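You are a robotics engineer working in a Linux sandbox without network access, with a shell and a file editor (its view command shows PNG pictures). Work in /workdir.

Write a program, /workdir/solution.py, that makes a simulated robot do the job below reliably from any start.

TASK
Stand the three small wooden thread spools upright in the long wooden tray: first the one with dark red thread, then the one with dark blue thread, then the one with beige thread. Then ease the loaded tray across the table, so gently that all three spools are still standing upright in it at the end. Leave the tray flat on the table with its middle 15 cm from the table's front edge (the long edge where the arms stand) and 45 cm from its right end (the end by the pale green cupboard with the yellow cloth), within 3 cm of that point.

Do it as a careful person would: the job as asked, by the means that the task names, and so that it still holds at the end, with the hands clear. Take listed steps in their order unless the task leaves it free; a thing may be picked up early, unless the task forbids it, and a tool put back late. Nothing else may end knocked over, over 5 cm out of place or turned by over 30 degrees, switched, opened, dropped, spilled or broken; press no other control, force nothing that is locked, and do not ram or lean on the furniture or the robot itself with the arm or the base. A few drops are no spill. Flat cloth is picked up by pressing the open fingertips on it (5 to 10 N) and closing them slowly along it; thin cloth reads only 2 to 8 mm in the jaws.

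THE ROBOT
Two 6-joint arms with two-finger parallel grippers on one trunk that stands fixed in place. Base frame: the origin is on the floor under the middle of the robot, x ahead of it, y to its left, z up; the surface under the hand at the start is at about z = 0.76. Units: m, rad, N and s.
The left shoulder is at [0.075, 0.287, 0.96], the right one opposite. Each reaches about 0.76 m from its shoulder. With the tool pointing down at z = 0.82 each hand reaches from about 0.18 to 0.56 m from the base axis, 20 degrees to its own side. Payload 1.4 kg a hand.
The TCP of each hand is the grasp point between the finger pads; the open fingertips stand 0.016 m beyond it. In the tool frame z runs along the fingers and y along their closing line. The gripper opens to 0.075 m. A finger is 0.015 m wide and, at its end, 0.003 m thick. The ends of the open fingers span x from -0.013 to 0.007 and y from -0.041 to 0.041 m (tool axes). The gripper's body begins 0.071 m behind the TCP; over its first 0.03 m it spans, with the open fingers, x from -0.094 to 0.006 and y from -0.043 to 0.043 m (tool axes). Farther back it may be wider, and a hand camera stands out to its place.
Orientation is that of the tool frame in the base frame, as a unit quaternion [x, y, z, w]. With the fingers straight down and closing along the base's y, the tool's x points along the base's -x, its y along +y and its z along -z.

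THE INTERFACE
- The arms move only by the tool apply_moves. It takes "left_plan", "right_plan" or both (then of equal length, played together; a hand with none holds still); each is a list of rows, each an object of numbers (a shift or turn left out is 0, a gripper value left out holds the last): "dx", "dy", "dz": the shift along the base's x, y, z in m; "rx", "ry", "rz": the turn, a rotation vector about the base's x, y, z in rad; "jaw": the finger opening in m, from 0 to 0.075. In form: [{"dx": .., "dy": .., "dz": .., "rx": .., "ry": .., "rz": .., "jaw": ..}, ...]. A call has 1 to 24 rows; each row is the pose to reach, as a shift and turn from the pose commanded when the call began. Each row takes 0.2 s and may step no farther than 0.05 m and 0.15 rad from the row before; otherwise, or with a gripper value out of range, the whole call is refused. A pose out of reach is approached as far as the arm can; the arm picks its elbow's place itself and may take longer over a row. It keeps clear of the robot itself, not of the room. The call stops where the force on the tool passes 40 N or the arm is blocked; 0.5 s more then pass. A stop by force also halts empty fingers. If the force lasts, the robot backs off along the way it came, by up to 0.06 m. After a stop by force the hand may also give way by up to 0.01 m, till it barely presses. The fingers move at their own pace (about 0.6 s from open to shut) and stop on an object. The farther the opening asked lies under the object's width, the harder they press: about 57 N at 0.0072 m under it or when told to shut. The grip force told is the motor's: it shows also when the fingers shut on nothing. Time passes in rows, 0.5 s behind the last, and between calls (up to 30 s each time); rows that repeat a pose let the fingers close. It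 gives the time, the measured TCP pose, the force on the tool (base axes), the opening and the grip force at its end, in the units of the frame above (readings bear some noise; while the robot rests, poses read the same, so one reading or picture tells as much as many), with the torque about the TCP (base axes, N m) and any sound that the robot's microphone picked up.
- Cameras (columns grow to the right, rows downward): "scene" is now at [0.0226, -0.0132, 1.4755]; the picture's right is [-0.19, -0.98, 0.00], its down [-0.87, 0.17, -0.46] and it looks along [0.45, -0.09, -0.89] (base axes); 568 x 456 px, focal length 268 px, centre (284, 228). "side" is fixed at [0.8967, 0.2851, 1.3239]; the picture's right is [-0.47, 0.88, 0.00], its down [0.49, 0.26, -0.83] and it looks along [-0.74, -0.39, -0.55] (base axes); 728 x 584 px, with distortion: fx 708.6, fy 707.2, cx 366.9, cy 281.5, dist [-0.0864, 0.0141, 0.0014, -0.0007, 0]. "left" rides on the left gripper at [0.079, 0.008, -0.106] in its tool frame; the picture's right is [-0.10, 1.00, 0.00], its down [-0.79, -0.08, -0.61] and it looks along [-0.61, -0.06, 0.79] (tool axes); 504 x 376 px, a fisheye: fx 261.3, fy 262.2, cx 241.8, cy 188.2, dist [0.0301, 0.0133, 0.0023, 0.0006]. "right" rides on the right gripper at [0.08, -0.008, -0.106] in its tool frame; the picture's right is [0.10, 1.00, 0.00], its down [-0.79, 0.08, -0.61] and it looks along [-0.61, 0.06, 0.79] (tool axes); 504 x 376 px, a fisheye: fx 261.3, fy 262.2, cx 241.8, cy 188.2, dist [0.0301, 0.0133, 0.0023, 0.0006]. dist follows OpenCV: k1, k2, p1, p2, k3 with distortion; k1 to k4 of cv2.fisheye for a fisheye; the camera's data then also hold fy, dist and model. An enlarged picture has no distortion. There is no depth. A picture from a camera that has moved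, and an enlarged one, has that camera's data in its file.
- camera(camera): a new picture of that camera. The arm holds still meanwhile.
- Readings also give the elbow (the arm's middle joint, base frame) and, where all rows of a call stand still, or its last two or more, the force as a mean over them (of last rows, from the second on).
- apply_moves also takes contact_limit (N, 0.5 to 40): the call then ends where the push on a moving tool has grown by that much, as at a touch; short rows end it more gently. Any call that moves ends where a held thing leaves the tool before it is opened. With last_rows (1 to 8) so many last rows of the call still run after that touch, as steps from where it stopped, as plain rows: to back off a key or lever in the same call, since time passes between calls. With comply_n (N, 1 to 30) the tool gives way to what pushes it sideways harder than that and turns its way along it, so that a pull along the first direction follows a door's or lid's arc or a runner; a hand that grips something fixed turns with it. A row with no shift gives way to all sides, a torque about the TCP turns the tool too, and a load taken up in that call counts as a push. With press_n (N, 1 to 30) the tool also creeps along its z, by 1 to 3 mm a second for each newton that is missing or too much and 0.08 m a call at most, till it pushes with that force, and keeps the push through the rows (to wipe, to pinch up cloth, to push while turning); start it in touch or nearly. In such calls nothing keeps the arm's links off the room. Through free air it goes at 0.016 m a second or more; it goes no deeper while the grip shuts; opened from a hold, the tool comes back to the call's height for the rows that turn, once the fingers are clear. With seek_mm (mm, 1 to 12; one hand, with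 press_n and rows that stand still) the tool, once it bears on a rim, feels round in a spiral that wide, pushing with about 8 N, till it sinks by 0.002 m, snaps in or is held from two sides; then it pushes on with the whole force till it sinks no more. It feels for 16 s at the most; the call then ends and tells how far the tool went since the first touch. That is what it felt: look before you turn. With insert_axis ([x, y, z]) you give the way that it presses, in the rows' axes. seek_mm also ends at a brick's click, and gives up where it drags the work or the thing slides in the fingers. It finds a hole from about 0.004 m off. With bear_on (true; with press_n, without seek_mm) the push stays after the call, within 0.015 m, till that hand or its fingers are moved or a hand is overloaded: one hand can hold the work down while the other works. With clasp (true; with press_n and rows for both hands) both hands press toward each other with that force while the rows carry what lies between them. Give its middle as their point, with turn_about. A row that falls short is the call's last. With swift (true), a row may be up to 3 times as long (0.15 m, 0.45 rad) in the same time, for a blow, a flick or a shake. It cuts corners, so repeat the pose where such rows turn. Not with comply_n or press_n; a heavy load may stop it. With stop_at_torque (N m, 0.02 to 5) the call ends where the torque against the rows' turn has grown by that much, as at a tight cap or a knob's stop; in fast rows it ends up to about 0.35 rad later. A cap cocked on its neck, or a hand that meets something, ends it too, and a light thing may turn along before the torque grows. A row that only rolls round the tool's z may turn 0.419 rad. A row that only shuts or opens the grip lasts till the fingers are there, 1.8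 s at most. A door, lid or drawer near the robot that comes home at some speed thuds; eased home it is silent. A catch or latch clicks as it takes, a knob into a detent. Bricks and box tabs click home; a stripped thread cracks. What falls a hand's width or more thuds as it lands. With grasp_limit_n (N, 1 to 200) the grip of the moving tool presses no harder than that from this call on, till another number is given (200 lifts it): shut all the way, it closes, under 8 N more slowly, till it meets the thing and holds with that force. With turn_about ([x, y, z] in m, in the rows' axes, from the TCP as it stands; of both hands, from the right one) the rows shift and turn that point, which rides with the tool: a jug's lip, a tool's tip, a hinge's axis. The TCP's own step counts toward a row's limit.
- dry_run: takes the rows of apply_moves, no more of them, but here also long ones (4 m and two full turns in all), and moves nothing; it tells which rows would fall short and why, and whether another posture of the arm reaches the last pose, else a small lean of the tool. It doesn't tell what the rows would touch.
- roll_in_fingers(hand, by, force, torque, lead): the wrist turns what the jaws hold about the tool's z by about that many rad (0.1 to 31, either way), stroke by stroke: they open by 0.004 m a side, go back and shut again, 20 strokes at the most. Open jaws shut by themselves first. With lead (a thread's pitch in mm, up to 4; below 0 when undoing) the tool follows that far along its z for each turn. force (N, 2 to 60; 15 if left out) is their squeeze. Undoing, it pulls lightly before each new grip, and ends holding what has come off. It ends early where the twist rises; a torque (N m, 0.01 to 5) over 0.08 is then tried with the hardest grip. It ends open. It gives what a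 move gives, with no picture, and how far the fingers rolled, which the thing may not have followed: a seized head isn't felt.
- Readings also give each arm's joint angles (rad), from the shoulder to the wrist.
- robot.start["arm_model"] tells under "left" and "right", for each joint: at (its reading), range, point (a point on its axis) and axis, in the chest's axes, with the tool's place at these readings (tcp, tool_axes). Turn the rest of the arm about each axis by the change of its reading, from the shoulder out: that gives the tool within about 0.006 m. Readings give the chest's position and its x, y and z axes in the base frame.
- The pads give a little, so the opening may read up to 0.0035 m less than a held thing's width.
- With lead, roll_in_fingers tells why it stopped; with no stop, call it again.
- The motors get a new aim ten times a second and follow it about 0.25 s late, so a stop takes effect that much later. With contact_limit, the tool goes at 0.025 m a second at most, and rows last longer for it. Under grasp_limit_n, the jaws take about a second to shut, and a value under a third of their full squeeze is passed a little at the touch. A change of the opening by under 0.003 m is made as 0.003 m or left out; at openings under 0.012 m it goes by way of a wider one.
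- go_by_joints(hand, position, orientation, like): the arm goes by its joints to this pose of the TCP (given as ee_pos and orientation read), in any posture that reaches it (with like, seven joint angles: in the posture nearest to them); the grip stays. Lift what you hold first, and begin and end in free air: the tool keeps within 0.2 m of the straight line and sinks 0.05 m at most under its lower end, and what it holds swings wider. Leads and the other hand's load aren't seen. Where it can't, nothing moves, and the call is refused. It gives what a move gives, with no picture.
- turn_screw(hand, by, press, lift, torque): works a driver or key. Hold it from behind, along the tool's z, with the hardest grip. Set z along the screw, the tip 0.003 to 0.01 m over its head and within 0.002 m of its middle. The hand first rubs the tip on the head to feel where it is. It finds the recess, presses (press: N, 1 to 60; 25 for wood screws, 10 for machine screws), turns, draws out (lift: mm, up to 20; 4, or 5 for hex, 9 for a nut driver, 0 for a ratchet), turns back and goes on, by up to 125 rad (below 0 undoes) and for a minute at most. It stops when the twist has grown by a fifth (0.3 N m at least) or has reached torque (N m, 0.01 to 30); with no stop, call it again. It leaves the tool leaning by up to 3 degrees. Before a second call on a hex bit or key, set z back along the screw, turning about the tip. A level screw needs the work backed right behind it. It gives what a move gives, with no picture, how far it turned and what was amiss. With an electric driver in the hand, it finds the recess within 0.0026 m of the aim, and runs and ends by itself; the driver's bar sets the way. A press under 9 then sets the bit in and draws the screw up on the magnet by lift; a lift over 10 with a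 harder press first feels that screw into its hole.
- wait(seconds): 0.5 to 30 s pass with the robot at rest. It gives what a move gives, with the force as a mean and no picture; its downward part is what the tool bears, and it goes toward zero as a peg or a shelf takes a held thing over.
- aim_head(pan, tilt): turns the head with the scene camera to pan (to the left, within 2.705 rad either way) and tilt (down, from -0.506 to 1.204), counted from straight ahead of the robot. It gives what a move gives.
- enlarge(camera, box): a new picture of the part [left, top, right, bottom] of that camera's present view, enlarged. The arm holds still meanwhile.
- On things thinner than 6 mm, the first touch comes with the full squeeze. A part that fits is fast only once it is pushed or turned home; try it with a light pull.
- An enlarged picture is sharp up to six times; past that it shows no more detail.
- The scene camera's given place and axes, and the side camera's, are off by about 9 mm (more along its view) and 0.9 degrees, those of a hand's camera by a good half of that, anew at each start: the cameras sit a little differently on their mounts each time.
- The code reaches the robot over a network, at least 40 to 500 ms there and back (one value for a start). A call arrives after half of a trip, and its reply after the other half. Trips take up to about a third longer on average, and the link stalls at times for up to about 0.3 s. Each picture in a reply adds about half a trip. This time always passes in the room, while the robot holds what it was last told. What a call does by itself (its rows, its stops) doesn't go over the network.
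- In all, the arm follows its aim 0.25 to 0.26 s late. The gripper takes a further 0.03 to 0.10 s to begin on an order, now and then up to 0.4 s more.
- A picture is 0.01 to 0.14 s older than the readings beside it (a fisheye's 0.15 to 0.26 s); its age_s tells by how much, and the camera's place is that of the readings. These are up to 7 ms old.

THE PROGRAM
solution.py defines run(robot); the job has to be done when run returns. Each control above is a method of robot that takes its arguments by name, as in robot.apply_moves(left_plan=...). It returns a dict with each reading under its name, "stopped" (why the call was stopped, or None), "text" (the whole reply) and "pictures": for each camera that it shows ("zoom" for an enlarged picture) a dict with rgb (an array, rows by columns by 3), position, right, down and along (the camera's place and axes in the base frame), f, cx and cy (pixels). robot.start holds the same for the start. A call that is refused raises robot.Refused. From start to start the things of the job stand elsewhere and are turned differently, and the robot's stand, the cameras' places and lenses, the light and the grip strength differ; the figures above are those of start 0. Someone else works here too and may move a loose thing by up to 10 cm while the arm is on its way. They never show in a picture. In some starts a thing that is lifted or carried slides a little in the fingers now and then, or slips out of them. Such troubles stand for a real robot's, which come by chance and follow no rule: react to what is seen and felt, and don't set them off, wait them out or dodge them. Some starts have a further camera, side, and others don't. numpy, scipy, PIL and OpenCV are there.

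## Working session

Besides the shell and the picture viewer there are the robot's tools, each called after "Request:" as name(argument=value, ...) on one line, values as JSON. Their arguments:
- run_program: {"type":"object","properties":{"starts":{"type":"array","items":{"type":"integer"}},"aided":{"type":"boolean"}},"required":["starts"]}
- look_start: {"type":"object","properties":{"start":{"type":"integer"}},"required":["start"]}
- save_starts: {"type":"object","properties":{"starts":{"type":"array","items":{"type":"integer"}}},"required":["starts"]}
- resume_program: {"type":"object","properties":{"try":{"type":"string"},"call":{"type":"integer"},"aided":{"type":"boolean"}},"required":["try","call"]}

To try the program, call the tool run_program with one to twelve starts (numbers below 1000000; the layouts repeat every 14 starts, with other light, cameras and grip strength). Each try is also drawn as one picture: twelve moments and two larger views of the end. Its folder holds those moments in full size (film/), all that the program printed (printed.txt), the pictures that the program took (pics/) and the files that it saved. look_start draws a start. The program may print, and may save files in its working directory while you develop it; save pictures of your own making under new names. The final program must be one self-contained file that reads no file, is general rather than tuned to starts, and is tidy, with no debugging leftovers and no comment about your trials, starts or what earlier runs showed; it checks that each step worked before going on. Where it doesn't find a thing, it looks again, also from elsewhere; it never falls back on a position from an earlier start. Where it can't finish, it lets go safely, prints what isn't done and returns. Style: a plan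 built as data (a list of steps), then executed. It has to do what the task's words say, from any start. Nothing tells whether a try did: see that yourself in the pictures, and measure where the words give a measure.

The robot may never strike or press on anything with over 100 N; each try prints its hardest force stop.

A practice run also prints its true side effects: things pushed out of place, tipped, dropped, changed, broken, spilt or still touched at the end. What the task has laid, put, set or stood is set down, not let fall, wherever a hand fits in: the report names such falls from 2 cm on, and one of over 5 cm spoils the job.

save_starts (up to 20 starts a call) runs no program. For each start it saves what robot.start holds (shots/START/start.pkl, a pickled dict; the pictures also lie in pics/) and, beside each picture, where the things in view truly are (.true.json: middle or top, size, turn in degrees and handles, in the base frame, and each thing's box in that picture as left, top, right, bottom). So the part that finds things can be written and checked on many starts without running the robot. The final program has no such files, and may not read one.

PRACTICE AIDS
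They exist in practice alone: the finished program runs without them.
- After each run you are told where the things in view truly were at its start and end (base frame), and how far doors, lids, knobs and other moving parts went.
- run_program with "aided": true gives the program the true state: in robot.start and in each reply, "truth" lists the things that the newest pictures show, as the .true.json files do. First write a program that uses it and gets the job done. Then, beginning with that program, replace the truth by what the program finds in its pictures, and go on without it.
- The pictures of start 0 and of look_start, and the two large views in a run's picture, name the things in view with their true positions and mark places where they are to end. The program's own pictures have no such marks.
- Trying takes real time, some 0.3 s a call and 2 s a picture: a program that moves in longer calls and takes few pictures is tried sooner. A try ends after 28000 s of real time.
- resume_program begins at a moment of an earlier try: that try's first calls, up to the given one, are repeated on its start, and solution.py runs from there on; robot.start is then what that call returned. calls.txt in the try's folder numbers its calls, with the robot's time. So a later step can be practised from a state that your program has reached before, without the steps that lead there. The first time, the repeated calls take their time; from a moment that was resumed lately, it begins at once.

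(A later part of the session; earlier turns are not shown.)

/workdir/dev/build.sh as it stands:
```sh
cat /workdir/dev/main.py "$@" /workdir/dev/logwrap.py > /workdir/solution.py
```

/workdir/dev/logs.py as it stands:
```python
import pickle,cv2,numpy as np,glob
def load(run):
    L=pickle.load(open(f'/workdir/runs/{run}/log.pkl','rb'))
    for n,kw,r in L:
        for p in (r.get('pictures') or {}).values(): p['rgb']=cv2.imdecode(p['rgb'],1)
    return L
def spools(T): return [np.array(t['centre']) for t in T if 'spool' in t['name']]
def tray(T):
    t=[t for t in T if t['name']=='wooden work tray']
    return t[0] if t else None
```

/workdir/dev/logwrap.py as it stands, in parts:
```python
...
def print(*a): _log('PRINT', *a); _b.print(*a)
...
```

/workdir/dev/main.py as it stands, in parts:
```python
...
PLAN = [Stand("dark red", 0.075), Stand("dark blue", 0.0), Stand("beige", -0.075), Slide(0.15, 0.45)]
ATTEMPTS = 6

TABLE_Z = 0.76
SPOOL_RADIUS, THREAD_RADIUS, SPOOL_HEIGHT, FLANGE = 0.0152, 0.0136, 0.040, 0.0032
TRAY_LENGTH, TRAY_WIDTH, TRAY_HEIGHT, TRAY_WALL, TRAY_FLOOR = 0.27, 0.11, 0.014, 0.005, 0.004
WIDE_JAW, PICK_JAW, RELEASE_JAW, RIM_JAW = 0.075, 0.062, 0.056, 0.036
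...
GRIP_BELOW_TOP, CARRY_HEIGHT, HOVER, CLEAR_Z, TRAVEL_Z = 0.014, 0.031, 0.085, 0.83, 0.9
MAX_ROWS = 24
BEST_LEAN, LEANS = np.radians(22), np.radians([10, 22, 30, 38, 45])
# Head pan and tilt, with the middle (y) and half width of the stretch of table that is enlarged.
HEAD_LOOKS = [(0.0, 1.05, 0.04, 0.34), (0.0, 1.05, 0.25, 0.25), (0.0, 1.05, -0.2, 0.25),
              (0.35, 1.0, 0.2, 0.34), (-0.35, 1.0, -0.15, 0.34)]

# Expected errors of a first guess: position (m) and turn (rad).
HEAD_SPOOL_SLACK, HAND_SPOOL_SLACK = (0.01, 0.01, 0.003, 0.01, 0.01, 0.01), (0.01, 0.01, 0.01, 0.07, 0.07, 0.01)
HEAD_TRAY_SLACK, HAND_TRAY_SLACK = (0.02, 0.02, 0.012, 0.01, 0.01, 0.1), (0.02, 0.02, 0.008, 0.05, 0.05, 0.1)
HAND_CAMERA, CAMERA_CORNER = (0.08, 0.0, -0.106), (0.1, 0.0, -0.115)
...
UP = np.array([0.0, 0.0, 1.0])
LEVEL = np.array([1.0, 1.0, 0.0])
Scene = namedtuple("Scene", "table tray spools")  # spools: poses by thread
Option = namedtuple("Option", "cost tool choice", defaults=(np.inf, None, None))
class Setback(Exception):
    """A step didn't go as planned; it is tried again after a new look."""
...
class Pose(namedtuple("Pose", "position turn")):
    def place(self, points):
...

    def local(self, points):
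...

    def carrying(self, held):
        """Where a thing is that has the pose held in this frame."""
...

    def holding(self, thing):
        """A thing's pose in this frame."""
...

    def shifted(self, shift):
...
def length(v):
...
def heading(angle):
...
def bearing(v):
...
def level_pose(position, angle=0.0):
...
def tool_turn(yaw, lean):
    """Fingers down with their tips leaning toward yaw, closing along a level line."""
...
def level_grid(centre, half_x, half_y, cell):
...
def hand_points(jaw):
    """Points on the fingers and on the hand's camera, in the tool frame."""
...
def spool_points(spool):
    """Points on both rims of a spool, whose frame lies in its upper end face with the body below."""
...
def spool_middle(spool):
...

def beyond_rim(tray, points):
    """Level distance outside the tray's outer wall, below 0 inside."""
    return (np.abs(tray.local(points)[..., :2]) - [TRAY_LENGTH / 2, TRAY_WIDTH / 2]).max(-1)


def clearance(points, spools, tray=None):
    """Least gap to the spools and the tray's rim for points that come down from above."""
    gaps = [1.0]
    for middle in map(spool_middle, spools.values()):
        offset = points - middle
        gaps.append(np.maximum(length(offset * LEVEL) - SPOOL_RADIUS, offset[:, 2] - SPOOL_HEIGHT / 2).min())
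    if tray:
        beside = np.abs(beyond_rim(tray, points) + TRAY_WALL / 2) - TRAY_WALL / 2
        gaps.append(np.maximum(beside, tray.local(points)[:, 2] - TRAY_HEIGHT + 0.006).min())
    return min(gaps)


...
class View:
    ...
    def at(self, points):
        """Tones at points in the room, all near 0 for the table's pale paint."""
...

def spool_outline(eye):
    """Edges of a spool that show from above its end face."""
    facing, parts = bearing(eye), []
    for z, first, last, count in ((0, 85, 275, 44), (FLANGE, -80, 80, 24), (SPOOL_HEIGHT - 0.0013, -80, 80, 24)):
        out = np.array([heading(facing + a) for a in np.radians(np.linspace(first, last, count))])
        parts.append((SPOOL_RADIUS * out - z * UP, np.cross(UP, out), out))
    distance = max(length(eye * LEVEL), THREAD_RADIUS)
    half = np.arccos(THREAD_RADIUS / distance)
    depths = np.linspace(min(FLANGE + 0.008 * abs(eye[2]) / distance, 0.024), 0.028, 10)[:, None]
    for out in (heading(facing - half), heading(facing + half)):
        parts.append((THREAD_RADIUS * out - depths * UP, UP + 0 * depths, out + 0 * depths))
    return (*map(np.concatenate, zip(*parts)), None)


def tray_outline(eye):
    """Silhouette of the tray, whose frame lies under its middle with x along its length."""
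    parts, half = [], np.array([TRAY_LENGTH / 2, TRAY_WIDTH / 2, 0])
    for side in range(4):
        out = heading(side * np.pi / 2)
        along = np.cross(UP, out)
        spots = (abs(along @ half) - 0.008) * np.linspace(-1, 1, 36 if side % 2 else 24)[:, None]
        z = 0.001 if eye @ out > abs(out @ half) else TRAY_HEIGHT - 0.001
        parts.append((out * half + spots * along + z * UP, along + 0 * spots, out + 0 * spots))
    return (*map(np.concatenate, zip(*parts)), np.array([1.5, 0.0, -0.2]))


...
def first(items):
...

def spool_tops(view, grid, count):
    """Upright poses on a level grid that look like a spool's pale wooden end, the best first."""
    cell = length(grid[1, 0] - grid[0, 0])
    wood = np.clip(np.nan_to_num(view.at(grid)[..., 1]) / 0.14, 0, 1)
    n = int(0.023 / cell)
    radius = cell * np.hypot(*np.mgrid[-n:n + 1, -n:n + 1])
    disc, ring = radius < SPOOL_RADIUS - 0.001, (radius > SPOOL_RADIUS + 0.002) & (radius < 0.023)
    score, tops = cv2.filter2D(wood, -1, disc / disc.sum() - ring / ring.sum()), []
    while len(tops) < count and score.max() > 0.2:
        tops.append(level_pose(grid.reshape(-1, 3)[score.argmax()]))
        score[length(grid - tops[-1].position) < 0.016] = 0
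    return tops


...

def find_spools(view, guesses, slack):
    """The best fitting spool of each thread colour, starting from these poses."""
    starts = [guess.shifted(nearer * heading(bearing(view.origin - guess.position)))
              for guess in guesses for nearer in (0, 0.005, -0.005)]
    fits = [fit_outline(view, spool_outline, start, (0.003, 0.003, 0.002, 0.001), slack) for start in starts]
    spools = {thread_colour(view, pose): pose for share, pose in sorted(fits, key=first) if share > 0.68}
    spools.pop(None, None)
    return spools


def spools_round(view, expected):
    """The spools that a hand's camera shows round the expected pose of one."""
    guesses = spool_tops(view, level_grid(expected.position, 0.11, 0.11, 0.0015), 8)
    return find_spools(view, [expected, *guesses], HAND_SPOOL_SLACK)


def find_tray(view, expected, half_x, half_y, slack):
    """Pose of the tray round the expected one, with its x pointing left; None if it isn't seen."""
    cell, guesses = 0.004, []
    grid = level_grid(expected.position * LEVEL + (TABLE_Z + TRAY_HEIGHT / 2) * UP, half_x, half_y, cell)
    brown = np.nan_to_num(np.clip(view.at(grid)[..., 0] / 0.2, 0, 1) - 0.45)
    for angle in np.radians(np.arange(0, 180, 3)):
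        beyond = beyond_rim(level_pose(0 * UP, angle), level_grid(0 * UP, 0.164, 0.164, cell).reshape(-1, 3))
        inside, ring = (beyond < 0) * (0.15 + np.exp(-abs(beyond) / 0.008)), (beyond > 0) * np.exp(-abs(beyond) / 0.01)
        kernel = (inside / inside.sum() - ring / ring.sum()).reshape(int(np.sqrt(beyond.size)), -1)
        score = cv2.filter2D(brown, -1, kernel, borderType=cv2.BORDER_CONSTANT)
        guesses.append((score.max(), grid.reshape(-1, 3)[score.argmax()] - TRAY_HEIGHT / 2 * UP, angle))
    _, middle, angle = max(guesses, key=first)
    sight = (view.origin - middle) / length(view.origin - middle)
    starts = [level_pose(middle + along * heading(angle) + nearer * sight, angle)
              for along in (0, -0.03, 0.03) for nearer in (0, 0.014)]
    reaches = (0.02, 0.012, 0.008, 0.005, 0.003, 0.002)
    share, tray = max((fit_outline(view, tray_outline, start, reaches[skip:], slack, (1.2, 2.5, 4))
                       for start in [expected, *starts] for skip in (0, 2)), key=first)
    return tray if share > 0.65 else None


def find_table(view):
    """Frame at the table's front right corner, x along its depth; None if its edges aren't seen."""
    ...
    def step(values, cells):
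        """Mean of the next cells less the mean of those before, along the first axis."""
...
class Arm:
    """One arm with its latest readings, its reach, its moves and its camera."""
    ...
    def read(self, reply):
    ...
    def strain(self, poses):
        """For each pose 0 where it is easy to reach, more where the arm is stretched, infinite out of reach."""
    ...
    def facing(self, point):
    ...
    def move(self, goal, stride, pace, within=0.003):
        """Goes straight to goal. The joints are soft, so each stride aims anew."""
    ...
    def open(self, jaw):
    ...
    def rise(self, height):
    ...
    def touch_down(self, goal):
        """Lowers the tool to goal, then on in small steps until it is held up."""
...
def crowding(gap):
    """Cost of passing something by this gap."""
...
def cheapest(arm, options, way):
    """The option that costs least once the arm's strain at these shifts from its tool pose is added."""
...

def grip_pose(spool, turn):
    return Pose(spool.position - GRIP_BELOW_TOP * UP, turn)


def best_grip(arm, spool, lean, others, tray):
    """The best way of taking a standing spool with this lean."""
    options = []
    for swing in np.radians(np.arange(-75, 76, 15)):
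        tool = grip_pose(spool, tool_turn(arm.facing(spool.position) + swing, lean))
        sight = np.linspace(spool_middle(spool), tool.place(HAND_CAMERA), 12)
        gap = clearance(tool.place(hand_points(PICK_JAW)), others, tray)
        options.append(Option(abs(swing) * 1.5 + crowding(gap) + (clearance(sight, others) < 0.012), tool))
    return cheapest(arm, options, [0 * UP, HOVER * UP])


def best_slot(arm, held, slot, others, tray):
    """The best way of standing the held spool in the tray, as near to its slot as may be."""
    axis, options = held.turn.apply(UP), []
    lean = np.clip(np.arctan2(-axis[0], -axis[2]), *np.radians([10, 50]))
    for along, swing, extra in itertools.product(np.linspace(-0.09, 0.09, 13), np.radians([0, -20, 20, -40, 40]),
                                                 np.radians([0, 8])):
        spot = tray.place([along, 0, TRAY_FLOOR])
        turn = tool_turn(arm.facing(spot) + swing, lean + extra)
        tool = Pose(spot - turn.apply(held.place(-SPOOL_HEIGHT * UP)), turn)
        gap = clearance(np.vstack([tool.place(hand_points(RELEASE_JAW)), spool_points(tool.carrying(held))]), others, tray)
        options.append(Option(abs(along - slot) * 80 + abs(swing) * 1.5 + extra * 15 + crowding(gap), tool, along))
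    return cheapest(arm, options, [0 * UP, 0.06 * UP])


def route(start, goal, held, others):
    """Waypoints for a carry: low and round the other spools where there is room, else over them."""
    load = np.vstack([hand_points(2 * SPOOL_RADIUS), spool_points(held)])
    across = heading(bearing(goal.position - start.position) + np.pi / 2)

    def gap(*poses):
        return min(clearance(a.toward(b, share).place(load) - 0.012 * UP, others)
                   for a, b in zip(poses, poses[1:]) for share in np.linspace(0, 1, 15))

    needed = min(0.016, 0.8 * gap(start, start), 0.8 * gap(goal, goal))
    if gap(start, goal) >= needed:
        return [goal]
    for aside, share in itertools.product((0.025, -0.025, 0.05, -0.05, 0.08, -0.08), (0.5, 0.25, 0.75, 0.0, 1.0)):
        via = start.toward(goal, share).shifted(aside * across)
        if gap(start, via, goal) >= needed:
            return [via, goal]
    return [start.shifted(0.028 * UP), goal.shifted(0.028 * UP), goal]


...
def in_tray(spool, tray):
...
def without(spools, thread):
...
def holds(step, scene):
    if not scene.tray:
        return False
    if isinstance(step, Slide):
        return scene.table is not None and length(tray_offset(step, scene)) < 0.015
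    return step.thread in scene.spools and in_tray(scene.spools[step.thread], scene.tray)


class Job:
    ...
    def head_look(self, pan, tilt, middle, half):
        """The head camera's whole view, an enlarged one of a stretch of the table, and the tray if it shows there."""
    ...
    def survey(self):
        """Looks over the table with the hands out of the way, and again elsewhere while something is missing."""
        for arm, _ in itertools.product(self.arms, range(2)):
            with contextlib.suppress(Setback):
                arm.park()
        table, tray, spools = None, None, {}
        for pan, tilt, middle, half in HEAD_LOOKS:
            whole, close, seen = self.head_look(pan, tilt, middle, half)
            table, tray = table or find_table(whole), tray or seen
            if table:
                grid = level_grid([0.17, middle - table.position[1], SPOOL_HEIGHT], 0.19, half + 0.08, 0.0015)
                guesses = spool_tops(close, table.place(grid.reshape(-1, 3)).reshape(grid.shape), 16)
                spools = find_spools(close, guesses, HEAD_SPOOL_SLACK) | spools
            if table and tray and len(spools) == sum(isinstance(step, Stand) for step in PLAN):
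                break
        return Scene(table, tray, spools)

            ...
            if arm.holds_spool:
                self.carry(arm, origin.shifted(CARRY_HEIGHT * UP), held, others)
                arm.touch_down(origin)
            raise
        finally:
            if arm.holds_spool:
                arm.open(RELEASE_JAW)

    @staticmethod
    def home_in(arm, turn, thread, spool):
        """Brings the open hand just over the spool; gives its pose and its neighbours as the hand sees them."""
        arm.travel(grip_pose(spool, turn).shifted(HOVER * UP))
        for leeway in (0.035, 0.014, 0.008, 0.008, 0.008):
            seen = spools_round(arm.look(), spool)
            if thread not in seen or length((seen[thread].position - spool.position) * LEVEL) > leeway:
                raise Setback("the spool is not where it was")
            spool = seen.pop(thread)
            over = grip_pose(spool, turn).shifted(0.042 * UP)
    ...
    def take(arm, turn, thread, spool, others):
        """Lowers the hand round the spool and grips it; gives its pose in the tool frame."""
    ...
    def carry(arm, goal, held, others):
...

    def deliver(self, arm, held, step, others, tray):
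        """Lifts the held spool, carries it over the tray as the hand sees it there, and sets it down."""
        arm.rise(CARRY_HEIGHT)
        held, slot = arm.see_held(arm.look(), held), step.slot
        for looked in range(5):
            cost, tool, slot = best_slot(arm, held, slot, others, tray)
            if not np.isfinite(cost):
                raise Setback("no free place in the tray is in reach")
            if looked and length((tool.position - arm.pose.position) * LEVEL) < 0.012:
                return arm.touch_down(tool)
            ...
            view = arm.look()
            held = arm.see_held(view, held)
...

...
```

View /tmp/a.png

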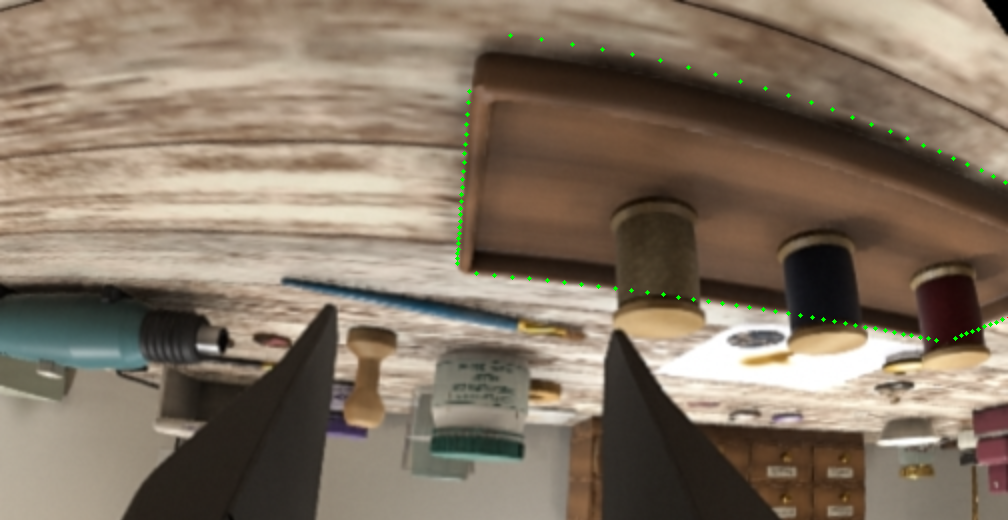

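```bash
cd /workdir/dev; cat > t23.py <<'EOF'
import sys; sys.path.insert(0,'.')
from logs import *
from main import *
L=pickle.load(open('/workdir/runs/013_start38/log.pkl','rb'))
st=dict(L[0][2]); st['pictures']={}
class R: start=st
arms=[Arm(R,'left'),Arm(R,'right')]
print(np.round(arms[0].limits,2).tolist())
angs=np.radians(np.arange(0,180,15))
for lean in (-30,-22):
  print('lean',lean)
  for x in (0.30,0.36,0.42,0.48,0.54):
    row=''
    for y in (0.25,0.12,0.0,-0.15):
        ok=np.zeros(len(angs),int)
        for k,arm in enumerate(arms):
            ps=[Pose(np.array([x,y,z]),tool_turn(a+f,np.radians(lean))) for a in angs for f in (0,np.pi) for z in (0.78,0.86)]
            s=np.isfinite(arm.strain(ps).reshape(-1,2,2).max(2)).any(1)
            ok+=s*(k+1)
        row+='  '+''.join('.LRB'[o] for o in ok)
    print(x,row)
print('place 45')
for x in (0.40,0.43,0.48,0.54,0.58):
    row=''
    for y in (0.2,0.12,0.0,-0.12):
        ok=0
        for k,arm in enumerate(arms):
            p=np.array([x,y,0.79])
            ps=[Pose(p+z*UP,tool_turn(arm.facing(p)+a,np.radians(45))) for a in np.radians([0,20,-20,40,-40]) for z in (0,0.06)]
            ok+=(k+1)*np.isfinite(arm.strain(ps).reshape(-1,2).max(1)).any()
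        row+=' '+'.LRB'[ok]
    print(x,row)
EOF
python3 t23.py
```

```text
[[-2.58, 3.02], [-1.54, 2.06], [0.03, 3.05], [-1.54, 1.54], [0.03, 3.11], [-2.06, 2.06]]
lean -30
0.3   LLLLLLLLLLLL  LLLLLLLLRRRR  .LLLLL.RRRRR  RBRBBRRRRRRR
0.36   ..LLLLLLLL..  ..LLLLL.RR.R  .LLLLL.RRRRR  .L..LRRRRRR.
0.42   ...LLLLLL...  ..LLLLL.R..R  ..LLLL.RRRR.  .....RRRRRR.
0.48   ....LLLL....  ...LLLL.....  ..LL.L.R.RR.  .....RRRRR..
0.54   ....LLLL....  ...LL.L.....  ..L...B.....  .....RR.RR..
lean -22
0.3   LLLLLLLLLLLL  BLLLLLLLBBBB  BLLLLL.RRRRR  RBRBBRRRRRRR
0.36   LLLLLLLLLLLL  LLLLLLLLBR.R  .LLLLL.RRRRR  RBRRBRRRRRRR
0.42   ..LLLLLLLL..  ..LLLLL....R  ..LLLL.RRRR.  .....RRRRRR.
0.48   ....LLLL....  ...LLLL.....  ..LL.L.R.RR.  ......RRRR..
0.54   ....LLLL....  ...LLLL.....  ..L.......R.  .....RRRRR..
place 45
0.4  B B B B
0.43  B B B B
0.48  B B B B
0.54  L B B B
0.58  L L B R
```

```bash
cd /workdir/dev; python3 - <<'EOF'
s=open('main_v2.py').read()
def rep(a,b,n=1):
    global s
    assert s.count(a)==n,(a,s.count(a))
    s=s.replace(a,b)
def between(a,b,new):
    global s
    i=s.index(a); j=s.index(b,i); s=s[:i]+new+s[j:]
rep('''BEST_LEAN, LEANS = np.radians(22), np.radians([10, 22, 30, 38, 45])
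''','''BEST_LEAN, LEANS = np.radians(22), np.radians([10, 22, 30, 38, 45])
FALLEN_LEANS = np.radians([-30, -22, 0, 15, 30])  # a fallen spool that is taken leaning back can be stood up at once
SAFE_TILT = np.radians(27)  # a spool that is let go with less tilt settles on its end
''')
rep('(0.01, 0.01, 0.003, 0.01, 0.01, 0.01), (0.01, 0.01, 0.01, 0.07, 0.07, 0.01)','(0.01, 0.01, 0.003, 0.01, 0.01, 0.2), (0.01, 0.01, 0.01, 0.07, 0.07, 0.2)')
rep('''def beyond_rim(''','''def upright(spool):
    return spool.turn.apply(UP)[2] > 0.7


def lying_pose(middle, angle):
    """A spool on its side, the end face that holds its frame toward angle."""
    return Pose(middle + SPOOL_HEIGHT / 2 * heading(angle), Rotation.from_euler("ZY", [angle, np.pi / 2]))


def lying_angle(spool):
    return bearing(spool.turn.apply(UP))


def beyond_rim(''')
rep('''    for middle in map(spool_middle, spools.values()):
        offset = points - middle
        gaps.append(np.maximum(length(offset * LEVEL) - SPOOL_RADIUS, offset[:, 2] - SPOOL_HEIGHT / 2).min())
''','''    for spool in spools.values():
        offset, radius = points - spool_middle(spool), SPOOL_RADIUS if upright(spool) else SPOOL_HEIGHT / 2
        gaps.append(np.maximum(length(offset * LEVEL) - radius, offset[:, 2] - SPOOL_HEIGHT / 2).min())
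''')
between('def spool_outline','def tray_outline','''def spool_outline(eye):
    """Edges of a spool that show from this point."""
    if eye[2] < -SPOOL_HEIGHT / 2:
        points, *rest = spool_outline(eye * [1, 1, -1] - SPOOL_HEIGHT * UP)
        return points * [1, 1, -1] - SPOOL_HEIGHT * UP, *rest
    facing, parts = bearing(eye), []
    end = (0, 85, 275, 44) if eye[2] > 0 else (0, -80, 80, 24)
    for z, start, stop, count in (end, (FLANGE, -80, 80, 24), (SPOOL_HEIGHT - 0.0013, -80, 80, 24)):
        out = np.array([heading(facing + a) for a in np.radians(np.linspace(start, stop, count))])
        parts.append((SPOOL_RADIUS * out - z * UP, np.cross(UP, out), out))
    distance = max(length(eye * LEVEL), THREAD_RADIUS)
    half = np.arccos(THREAD_RADIUS / distance)
    depths = np.linspace(min(FLANGE + 0.008 * abs(eye[2]) / distance, 0.024), 0.028, 10)[:, None]
    for out in (heading(facing - half), heading(facing + half)):
        parts.append((THREAD_RADIUS * out - depths * UP, UP + 0 * depths, out + 0 * depths))
    return *map(np.concatenate, zip(*parts)), None


''')
between('def spool_tops','def find_spools','''def round_patches(grid, likeness, count):
    """Points of a level grid where a patch as wide as a spool stands out in this likeness, the best first."""
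    cell = length(grid[1, 0] - grid[0, 0])
    n = int(0.023 / cell)
    radius = cell * np.hypot(*np.mgrid[-n:n + 1, -n:n + 1])
    disc, ring = radius < SPOOL_RADIUS - 0.001, (radius > SPOOL_RADIUS + 0.002) & (radius < 0.023)
    score, points = cv2.filter2D(likeness.astype("f4"), -1, disc / disc.sum() - ring / ring.sum()), []
    while len(points) < count and score.max() > 0.2:
        points.append(grid.reshape(-1, 3)[score.argmax()])
        score[length(grid - points[-1]) < 0.016] = 0
    return points


def thread_matches(tones):
    """For each thread, whether these tones could be its own."""
    redness, yellowness, brightness = np.moveaxis(tones, -1, 0)
    return {"dark red": (redness > 0.17) & (yellowness < -0.05),
            "dark blue": (redness <= 0.17) & (yellowness <= 0.045) & (brightness < -0.8),
            "beige": (redness <= 0.17) & (yellowness > 0.045)}


def standing_guesses(view, grid, count):
    """Poses on a grid at the height of the spools' tops that look like a pale wooden end."""
    wood = np.clip(np.nan_to_num(view.at(grid)[..., 1]) / 0.14, 0, 1)
    return [level_pose(top) for top in round_patches(grid, wood, count)]


def lying_guesses(view, grid, threads, angles):
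    """Poses on a grid at the height of a fallen spool's axis that have the colour of these threads."""
    matches = thread_matches(view.at(grid))
    return [lying_pose(middle, angle) for thread in threads for middle in round_patches(grid, matches[thread], 5)
            for angle in angles]


def thread_colour(view, spool):
    """Name of the thread on a spool at this pose; None where the colours are not a spool's."""
    if upright(spool):
        face = view.at(spool.place([r * heading(a) for r in (0.005, 0.011) for a in np.arange(0, 6.28, 0.5)]))
        redness, yellowness, _ = np.median(face, axis=0)
        if not (-0.04 < redness < 0.2 and 0.04 < yellowness < 0.3 and face[:, 1].std() < 0.05):
            return None
    eye = spool.local(view.origin)
    shown = min(FLANGE + 0.003 + 0.0025 * max(eye[2], 0) / (length(eye * LEVEL) + 1e-6), 0.028)
    tones = view.at(spool.place([THREAD_RADIUS * heading(bearing(eye) + a) - z * UP
                                 for a in np.linspace(-0.6, 0.6, 5) for z in np.linspace(shown, 0.032, 5)]))
    tones = tones[np.isfinite(tones[:, 0])]
    if len(tones) < 10:
        return None
    return next((thread for thread, match in thread_matches(np.median(tones, axis=0)).items() if match), None)


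''')
between('def spools_round','def find_tray','''def spools_round(view, expected):
    """The spools that a hand's camera shows round the expected pose of one."""
    grid, guesses = level_grid(expected.position, 0.11, 0.11, 0.0015), [expected]
    if not upright(expected):
        guesses += lying_guesses(view, grid, THREADS, [lying_angle(expected)])
        grid = grid + (SPOOL_HEIGHT - SPOOL_RADIUS) * UP
    return find_spools(view, guesses + standing_guesses(view, grid, 8), HAND_SPOOL_SLACK)


''')
rep('''ATTEMPTS = 6
''','''THREADS = [step.thread for step in PLAN if isinstance(step, Stand)]
ATTEMPTS = 6
''')
between('def grip_pose','def route','''def grip_pose(spool, turn):
    return Pose(spool.place(-GRIP_BELOW_TOP * UP) + (0 if upright(spool) else 0.005) * UP, turn)


def best_grip(arm, spool, lean, others, tray):
    """The best way of taking a spool with this lean; its choice is the spool's pose, by the end to be held."""
    if upright(spool):
        ways = [(spool, arm.facing(spool.position) + swing, swing) for swing in np.radians(np.arange(-75, 76, 15))]
    else:
        ways = [(lying_pose(spool_middle(spool), yaw), yaw, 0) for yaw in lying_angle(spool) + np.array([0, np.pi])]
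    options = []
    for pose, yaw, swing in ways:
        tool = grip_pose(pose, tool_turn(yaw, lean))
        sight = np.linspace(spool_middle(pose), tool.place(HAND_CAMERA), 12)
        gap = clearance(tool.place(hand_points(PICK_JAW)), others, tray)
        options.append(Option(abs(swing) * 1.5 + crowding(gap) + (clearance(sight, others) < 0.012), tool, pose))
    return cheapest(arm, options, [0 * UP, HOVER * UP])


def best_slot(arm, held, slot, others, tray):
    """The best way of standing the held spool in the tray; its choice is the nearest slot that will do."""
    axis, options = held.turn.apply(UP), []
    plumb = np.arctan2(-axis[0], -axis[2])
    leans = [lean for lean in np.unique(np.clip(plumb + np.radians([0, 8]), LEANS[0], LEANS[-1]))
             if abs(lean - plumb) < SAFE_TILT]
    for along, swing, lean in itertools.product(np.linspace(-0.09, 0.09, 13), np.radians([0, -20, 20, -40, 40]), leans):
        spot = tray.place([along, 0, TRAY_FLOOR])
        turn = tool_turn(arm.facing(spot) + swing, lean)
        tool = Pose(spot - turn.apply(held.place(-SPOOL_HEIGHT * UP)), turn)
        gap = clearance(np.vstack([tool.place(hand_points(RELEASE_JAW)), spool_points(tool.carrying(held))]), others, tray)
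        cost = abs(along - slot) * 80 + abs(swing) * 1.5 + abs(lean - plumb) * 15 + crowding(gap)
        options.append(Option(cost, tool, along))
    return cheapest(arm, options, [0 * UP, 0.06 * UP])


def best_rest(arm, held, spool, others, scene):
    """The best way of laying a fallen spool on free table and across the arm, where it can be taken leaning back."""
    options, middle = [], spool_middle(spool)
    for x, y, swing in itertools.product((0.06, 0.1, 0.14), np.linspace(-0.2, 0.2, 11), np.radians([-80, 80])):
        spot = scene.table.place([x, scene.table.local(middle)[1] + y, SPOOL_RADIUS])
        laid = lying_pose(spot, arm.facing(spot) + swing)
        tool = laid.carrying(held.holding(level_pose(0 * UP)))
        again = grip_pose(laid, tool_turn(lying_angle(laid), FALLEN_LEANS[0]))
        gap = clearance(np.vstack([pose.place(hand_points(PICK_JAW)) for pose in (tool, again)]), others)
        if beyond_rim(scene.tray, spot) > 0.05:
            options.append(Option(10 * length(spot - middle) + crowding(gap), tool))
    return cheapest(arm, options, [0 * UP, 0.06 * UP])


''')
rep('''    return step.thread in scene.spools and in_tray(scene.spools[step.thread], scene.tray)
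''','''    spool = scene.spools.get(step.thread)
    return spool is not None and upright(spool) and in_tray(spool, scene.tray)
''')
between('''        table, tray, spools = None, None, {}''','''    @staticmethod
    def home_in''','''        table, tray, spools, stretches = None, None, {}, []
        for pan, tilt, middle, half in HEAD_LOOKS:
            whole, close, seen = self.head_look(pan, tilt, middle, half)
            table, tray = table or find_table(whole), tray or seen
            if table:
                grid = level_grid([0.17, middle - table.position[1], 0], 0.19, half + 0.08, 0.0015)
                grid = table.place(grid.reshape(-1, 3)).reshape(grid.shape)
                stretches.append((close, grid))
                spools = find_spools(close, standing_guesses(close, grid + SPOOL_HEIGHT * UP, 16), HEAD_SPOOL_SLACK) | spools
            if table and tray and len(spools) == len(THREADS):
                break
        for close, grid in stretches:
            if missing := [thread for thread in THREADS if thread not in spools]:
                guesses = lying_guesses(close, grid + SPOOL_RADIUS * UP, missing, np.radians(np.arange(0, 180, 20)))
                spools = find_spools(close, guesses, HEAD_SPOOL_SLACK) | spools
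        return Scene(table, tray, spools)

    def stand(self, step, scene):
        if step.thread not in scene.spools or not scene.tray:
            raise Setback("the spool or the tray is not to be seen")
        others, tray = without(scene.spools, step.thread), scene.tray
        arm, turn, spool, rest = self.choose_way(step, scene)
        seen, neighbours = self.home_in(arm, turn, step.thread, spool)
        arm.offset = (seen.position - spool.position) * LEVEL
        others = {thread: other.shifted(arm.offset) for thread, other in others.items()} | neighbours
        held = self.take(arm, turn, step.thread, seen, others)
        origin = arm.pose
        try:
            arm.rise(CARRY_HEIGHT)
            if rest:
                self.put(arm, rest.shifted(arm.offset), held, others)
            else:
                self.deliver(arm, held, step, others, tray.shifted(arm.offset))
        except Setback:
            if arm.holds_spool:
                self.put(arm, origin, held, others)
            raise
        finally:
            if arm.holds_spool:
                arm.open(RELEASE_JAW)

    def choose_way(self, step, scene):
        """The arm, its tool's turn and the spool's pose to take it by, and where to lay it first, if need be."""
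        spool, others, options = scene.spools[step.thread], without(scene.spools, step.thread), []
        for arm, lean in itertools.product(self.arms, LEANS if upright(spool) else FALLEN_LEANS):
            cost, tool, pose = best_grip(arm, spool, lean, others, scene.tray)
            if np.isfinite(cost):
                cost, held = cost + 4 * abs(lean - BEST_LEAN) + 1.5 * arm.tries[step, lean], tool.holding(pose)
                options.append((cost + best_slot(arm, held, step.slot, others, scene.tray).cost, lean, arm, tool, pose, None))
                if not upright(spool):
                    rest = best_rest(arm, held, pose, others, scene)
                    options.append((cost + rest.cost + 15, lean, arm, tool, pose, rest.tool))
        if not any(np.isfinite(option[0]) for option in options):
            raise Setback("no hand can take the spool to the tray")
        _, lean, arm, tool, pose, rest = min(options, key=first)
        arm.tries[step, lean] += 1
        return arm, tool.turn, pose, rest

''')
rep('''    def deliver(self, arm, held, step, others, tray):
        """Lifts the held spool, carries it over the tray as the hand sees it there, and sets it down."""
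        arm.rise(CARRY_HEIGHT)
''','''    def put(self, arm, tool, held, others):
        self.carry(arm, tool.shifted(CARRY_HEIGHT * UP), held, others)
        arm.touch_down(tool)

    def deliver(self, arm, held, step, others, tray):
        """Carries the lifted spool over the tray as the hand sees it there, and sets it down."""
''')
open('main.py','w').write(s)
EOF
cat > topple.py <<'EOF'


# dev only: lets one spool fall over, to practise the recovery
_deliver = Job.deliver
_state = {}
def _toppling(self, arm, held, step, others, tray):
    seed = int(abs(self.robot.start['left_ee_pos'][0]) * 1e6 + self.robot.start['pictures']['scene']['position'][0] * 1e6) % 100000
    rng = np.random.default_rng(seed)
    victim, share, swing = THREADS[rng.integers(3)], rng.choice([0.0, 0.4, 1.0, 1.0]), rng.uniform(-1.2, 1.2)
    if step.thread != victim or _state: return _deliver(self, arm, held, step, others, tray)
    _state['done'] = 1
    goal = best_slot(arm, held, step.slot, others, tray).tool
    p = (arm.pose.position + share * (goal.position - arm.pose.position)) * LEVEL + 0.81 * UP
    for sw in (swing, swing / 2, 0):
        axis = held.turn.apply(UP); plumb = np.arctan2(-axis[0], -axis[2])
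        pose = Pose(p, tool_turn(arm.facing(p) + sw, plumb - np.radians(52) if plumb > 0.1 else plumb + np.radians(52)))
        if np.isfinite(arm.strain([pose])[0]): break
    else:
        pose = Pose(p + 0.015 * UP, Rotation.from_rotvec(np.sign(swing) * np.radians(52) * heading(arm.facing(p))) * arm.pose.turn)
    print('TOPPLE', victim, share, round(swing, 2), round(sw, 2))
    arm.move(Pose(p + 0.04 * UP, arm.pose.turn), 0.05, 0.02)
    arm.move(pose.shifted(0.04 * UP), 0.05, 0.02)
    arm.move(pose.shifted(-0.008 * UP), 0.05, 0.02)
    arm.open(0.07)
    raise Setback('toppled on purpose')
Job.deliver = _toppling
ATTEMPTS = 4
EOF
sh build.sh topple.py; python3 -c "import main"; wc -l main.py
```

```text
950 main.py
```

Request:
run_program(starts=[1,2,3,4,5,6], aided=true)

```text
start 1: the program ran to its end; ended at 194 s after 140 calls; force stops 0; side effects: thread tipped; picture: runs/014_start1/film.png
truly, at the start (base frame, m): wooden thread spool middle [0.409, 0.246, 0.78], turned 172.0 degrees; work tray top [0.547, 0.036, 0.764], turned -90.0 degrees; wooden thread spool middle [0.415, 0.131, 0.78], turned 51.0 degrees; wooden thread spool middle [0.388, -0.044, 0.78], turned 125.0 degrees; wooden work tray middle [0.547, 0.036, 0.767], turned -90.0 degrees; craft table front strip top [0.45, 0.25, 0.76], turned -90.0 degrees; ochre-inked charm middle [0.661, 0.247, 0.764], turned -52.0 degrees; navy backing disc middle [0.662, 0.109, 0.761], turned -90.0 degrees; flat glue brush middle [0.658, -0.085, 0.764], turned 73.0 degrees; ink-stained scrap paper middle [0.703, 0.165, 0.76], its own corners [[0.63, 0.248, 0.76], [0.629, 0.082, 0.763], [0.775, 0.082, 0.76], [0.776, 0.247, 0.763]], 100% lying open
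truly, at the end (base frame, m): wooden thread spool middle [0.552, 0.11, 0.784], turned 168.0 degrees; work tray top [0.547, 0.036, 0.764], turned -90.0 degrees; wooden thread spool middle [0.554, 0.03, 0.784], turned 46.0 degrees; wooden thread spool middle [0.434, -0.055, 0.776], turned 115.0 degrees; wooden work tray middle [0.547, 0.036, 0.767], turned -90.0 degrees; craft table front strip top [0.45, 0.25, 0.76], turned -90.0 degrees
truly, parts that move: punch drawer slides from 0 (shut) to 135 (open) mm: 0 at the start, 0 to 0 on the way, 0 at the end; heat tool switch slides from 0 (shut) to 10 (open) mm: 0 at the start, 0 to 0 on the way, 0 at the end
Stand(thread='dark blue', slot=0.0): the spool is not where it was; looking again
TOPPLE beige 0.0 -0.67 0
Stand(thread='beige', slot=-0.075): toppled on purpose; looking again
Stand(thread='beige', slot=-0.075): the spool is not where it was; looking again
Stand(thread='beige', slot=-0.075): the spool is not where it was; looking again
Stand(thread='beige', slot=-0.075): the spool is not where it was; looking again
Not done: [Stand(thread='beige', slot=-0.075), Slide(from_front=0.15, from_right=0.45)]

start 2: the program ran to its end; ended at 200 s after 135 calls; force stops 0; side effects: none; picture: runs/014_start2/film.png
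truly, at the start (base frame, m): wooden thread spool middle [0.323, 0.188, 0.78], turned 76.0 degrees; work tray top [0.436, 0.096, 0.764], turned -90.0 degrees; wooden thread spool middle [0.319, 0.072, 0.78], turned -39.0 degrees; wooden thread spool middle [0.401, -0.132, 0.78], turned -91.0 degrees; wooden work tray middle [0.436, 0.096, 0.767], turned -90.0 degrees; craft table front strip top [0.4, 0.3, 0.76], turned -90.0 degrees; ochre-inked charm middle [0.611, 0.297, 0.764], turned -52.0 degrees; navy backing disc middle [0.612, 0.16, 0.761], turned -90.0 degrees; ink-stained scrap paper middle [0.653, 0.215, 0.76], its own corners [[0.58, 0.298, 0.76], [0.579, 0.132, 0.763], [0.725, 0.132, 0.76], [0.726, 0.298, 0.763]], 100% lying open; flat glue brush middle [0.608, -0.035, 0.764], turned 73.0 degrees
truly, at the end (base frame, m): wooden thread spool middle [0.428, 0.022, 0.784], turned 85.0 degrees; work tray top [0.427, -0.053, 0.764], turned -90.0 degrees; wooden thread spool middle [0.429, -0.052, 0.784], turned -2.0 degrees; wooden thread spool middle [0.41, -0.111, 0.784], turned -96.0 degrees; wooden work tray middle [0.427, -0.053, 0.767], turned -90.0 degrees; craft table front strip top [0.4, 0.3, 0.76], turned -90.0 degrees
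truly, parts that move: heat tool switch slides from 0 (shut) to 10 (open) mm: 0 at the start, 0 to 0 on the way, 0 at the end
TOPPLE beige 1.0 0.91 0
Stand(thread='beige', slot=-0.075): toppled on purpose; looking again
Done: the spools stand in the tray, and the tray is in its place.

start 3: the program ran to its end; ended at 222 s after 147 calls; force stops 0; side effects: none; picture: runs/014_start3/film.png
truly, at the start (base frame, m): wooden thread spool middle [0.387, 0.186, 0.78], turned -170.0 degrees; work tray top [0.549, 0.027, 0.764], turned -90.0 degrees; wooden thread spool middle [0.395, 0.071, 0.78], turned -143.0 degrees; wooden thread spool middle [0.336, -0.149, 0.78], turned 81.0 degrees; wooden work tray middle [0.549, 0.027, 0.767], turned -90.0 degrees; craft table front strip top [0.45, 0.25, 0.76], turned -90.0 degrees; flat glue brush middle [0.658, -0.085, 0.764], turned 73.0 degrees; navy backing disc middle [0.662, 0.11, 0.761], turned -90.0 degrees; ochre-inked charm middle [0.661, 0.247, 0.764], turned -52.0 degrees; ink-stained scrap paper middle [0.703, 0.165, 0.76], its own corners [[0.63, 0.248, 0.76], [0.629, 0.082, 0.763], [0.775, 0.082, 0.76], [0.776, 0.248, 0.763]], 100% lying open; felt-faced presser middle [0.73, -0.135, 0.792], turned -90.0 degrees
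truly, at the end (base frame, m): wooden thread spool middle [0.479, -0.018, 0.784], turned -175.0 degrees; work tray top [0.472, -0.091, 0.764], turned -91.0 degrees; wooden thread spool middle [0.475, -0.087, 0.784], turned -158.0 degrees; wooden thread spool middle [0.457, -0.132, 0.784], turned 76.0 degrees; wooden work tray middle [0.472, -0.091, 0.767], turned -91.0 degrees; craft table front strip top [0.45, 0.25, 0.76], turned -90.0 degrees
truly, parts that move: heat tool switch slides from 0 (shut) to 10 (open) mm: 0 at the start, 0 to 0 on the way, 0 at the end
TOPPLE beige 1.0 0.9 0
Stand(thread='beige', slot=-0.075): toppled on purpose; looking again
Done: the spools stand in the tray, and the tray is in its place.

start 4: the program ran to its end; ended at 240 s after 188 calls; force stops 0; side effects: none; picture: runs/014_start4/film.png
truly, at the start (base frame, m): wooden thread spool middle [0.401, 0.203, 0.78], turned 73.0 degrees; work tray top [0.528, 0.058, 0.764], turned -90.0 degrees; wooden thread spool middle [0.419, 0.087, 0.78], turned -61.0 degrees; wooden thread spool middle [0.374, -0.055, 0.78], turned 33.0 degrees; wooden work tray middle [0.528, 0.058, 0.767], turned -90.0 degrees; craft table front strip top [0.45, 0.3, 0.76], turned -90.0 degrees; ochre-inked charm middle [0.661, 0.297, 0.764], turned -52.0 degrees; navy backing disc middle [0.662, 0.159, 0.761], turned -90.0 degrees; flat glue brush middle [0.658, -0.035, 0.764], turned 73.0 degrees; ink-stained scrap paper middle [0.703, 0.215, 0.76], its own corners [[0.63, 0.298, 0.76], [0.63, 0.132, 0.763], [0.775, 0.132, 0.76], [0.776, 0.297, 0.763]], 100% lying open; heat tool switch middle [0.68, -0.305, 0.814], slid to 0.0 (shut 0.0, open 0.01); craft heat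 tool middle [0.68, -0.281, 0.786], turned -90.0 degrees; felt-faced presser middle [0.73, -0.085, 0.792], turned -90.0 degrees
truly, at the end (base frame, m): wooden thread spool middle [0.482, 0.014, 0.784], turned 52.0 degrees; work tray top [0.466, -0.062, 0.764], turned -93.0 degrees; wooden thread spool middle [0.473, -0.063, 0.784], turned -82.0 degrees; wooden thread spool middle [0.466, -0.134, 0.784], turned 16.0 degrees; wooden work tray middle [0.466, -0.062, 0.767], turned -93.0 degrees; craft table front strip top [0.45, 0.3, 0.76], turned -90.0 degrees
truly, parts that move: heat tool switch slides from 0 (shut) to 10 (open) mm: 0 at the start, 0 to 0 on the way, 0 at the end
Stand(thread='dark red', slot=0.075): the spool is not where it was; looking again
TOPPLE beige 0.0 0.65 0
Stand(thread='beige', slot=-0.075): toppled on purpose; looking again
Done: the spools stand in the tray, and the tray is in its place.

start 5: the program ran to its end; ended at 105 s after 84 calls; force stops 0; side effects: thread tipped; picture: runs/014_start5/film.png
truly, at the start (base frame, m): wooden thread spool middle [0.302, 0.109, 0.78], turned 1.0 degrees; work tray top [0.483, 0.059, 0.764], turned -90.0 degrees; wooden thread spool middle [0.352, -0.021, 0.78], turned 16.0 degrees; wooden thread spool middle [0.381, -0.152, 0.78], turned 156.0 degrees; wooden work tray middle [0.483, 0.059, 0.767], turned -90.0 degrees; craft table front strip top [0.4, 0.25, 0.76], turned -90.0 degrees; navy backing disc middle [0.612, 0.109, 0.761], turned -90.0 degrees; ochre-inked charm middle [0.611, 0.247, 0.764], turned -52.0 degrees; ink-stained scrap paper middle [0.653, 0.165, 0.76], its own corners [[0.58, 0.248, 0.76], [0.579, 0.082, 0.763], [0.725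, 0.082, 0.76], [0.726, 0.248, 0.763]], 100% lying open; flat glue brush middle [0.608, -0.085, 0.764], turned 73.0 degrees; heat tool switch middle [0.63, -0.355, 0.814], slid to 0.0 (shut 0.0, open 0.01); craft heat tool middle [0.63, -0.331, 0.786], turned -90.0 degrees; felt-faced presser middle [0.68, -0.135, 0.792], turned -90.0 degrees
truly, at the end (base frame, m): wooden thread spool middle [0.501, 0.121, 0.78], turned 31.0 degrees; work tray top [0.483, 0.059, 0.764], turned -90.0 degrees; wooden thread spool middle [0.352, -0.021, 0.78], turned 16.0 degrees; wooden thread spool middle [0.381, -0.152, 0.78], turned 156.0 degrees; wooden work tray middle [0.483, 0.059, 0.767], turned -90.0 degrees; craft table front strip top [0.4, 0.25, 0.76], turned -90.0 degrees
truly, parts that move: heat tool switch slides from 0 (shut) to 10 (open) mm: 0 at the start, 0 to 0 on the way, 0 at the end
TOPPLE dark red 1.0 0.3 0
Stand(thread='dark red', slot=0.075): toppled on purpose; looking again
Stand(thread='dark red', slot=0.075): no hand can take the spool to the tray; looking again
Stand(thread='dark red', slot=0.075): no hand can take the spool to the tray; looking again
Stand(thread='dark red', slot=0.075): no hand can take the spool to the tray; looking again
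Not done: [Stand(thread='dark red', slot=0.075), Stand(thread='dark blue', slot=0.0), Stand(thread='beige', slot=-0.075), Slide(from_front=0.15, from_right=0.45)]

start 6: the program ran to its end; ended at 259 s after 195 calls; force stops 0; side effects: thread tipped; picture: runs/014_start6/film.png
truly, at the start (base frame, m): wooden thread spool middle [0.318, 0.084, 0.78], turned -112.0 degrees; work tray top [0.426, -0.013, 0.764], turned -90.0 degrees; wooden thread spool middle [0.332, -0.023, 0.78], turned -31.0 degrees; wooden thread spool middle [0.309, -0.151, 0.78], turned 34.0 degrees; wooden work tray middle [0.426, -0.013, 0.767], turned -90.0 degrees; craft table front strip top [0.4, 0.25, 0.76], turned -90.0 degrees; flat glue brush middle [0.608, -0.085, 0.764], turned 73.0 degrees; felt-faced presser middle [0.68, -0.135, 0.792], turned -90.0 degrees; craft heat tool middle [0.63, -0.331, 0.786], turned -90.0 degrees; navy backing disc middle [0.612, 0.109, 0.761], turned -90.0 degrees; lid middle [0.725, -0.055, 0.83], turned -90.0 degrees; rose pendant middle [0.719, -0.22, 0.761], turned -82.0 degrees; decoupage glue jar middle [0.725, -0.055, 0.796], turned -90.0 degrees; ochre-inked charm middle [0.611, 0.247, 0.764], turned -52.0 degrees; bluebell pendant middle [0.732, -0.275, 0.761], turned -82.0 degrees; ink-stained scrap paper middle [0.653, 0.165, 0.76], its own corners [[0.58, 0.248, 0.76], [0.579, 0.082, 0.763], [0.725, 0.082, 0.76], [0.726, 0.248, 0.763]], 100% lying open
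truly, at the end (base frame, m): wooden thread spool middle [0.398, -0.018, 0.784], turned -20.0 degrees; work tray top [0.42, -0.114, 0.764], turned -92.0 degrees; wooden thread spool middle [0.421, -0.115, 0.784], turned -11.0 degrees; wooden thread spool middle [0.422, -0.187, 0.784], turned 30.0 degrees; wooden work tray middle [0.42, -0.114, 0.767], turned -92.0 degrees; craft table front strip top [0.4, 0.25, 0.76], turned -90.0 degrees
truly, parts that move: punch drawer slides from 0 (shut) to 135 (open) mm: 0 at the start, 0 to 0 on the way, 0 at the end; heat tool switch slides from 0 (shut) to 10 (open) mm: 0 at the start, 0 to 0 on the way, 0 at the end
Stand(thread='dark red', slot=0.075): the spool is not where it was; looking again
TOPPLE dark red 0.0 -0.99 -0.99
Stand(thread='dark red', slot=0.075): toppled on purpose; looking again
Done: the spools stand in the tray, and the tray is in its place.
```

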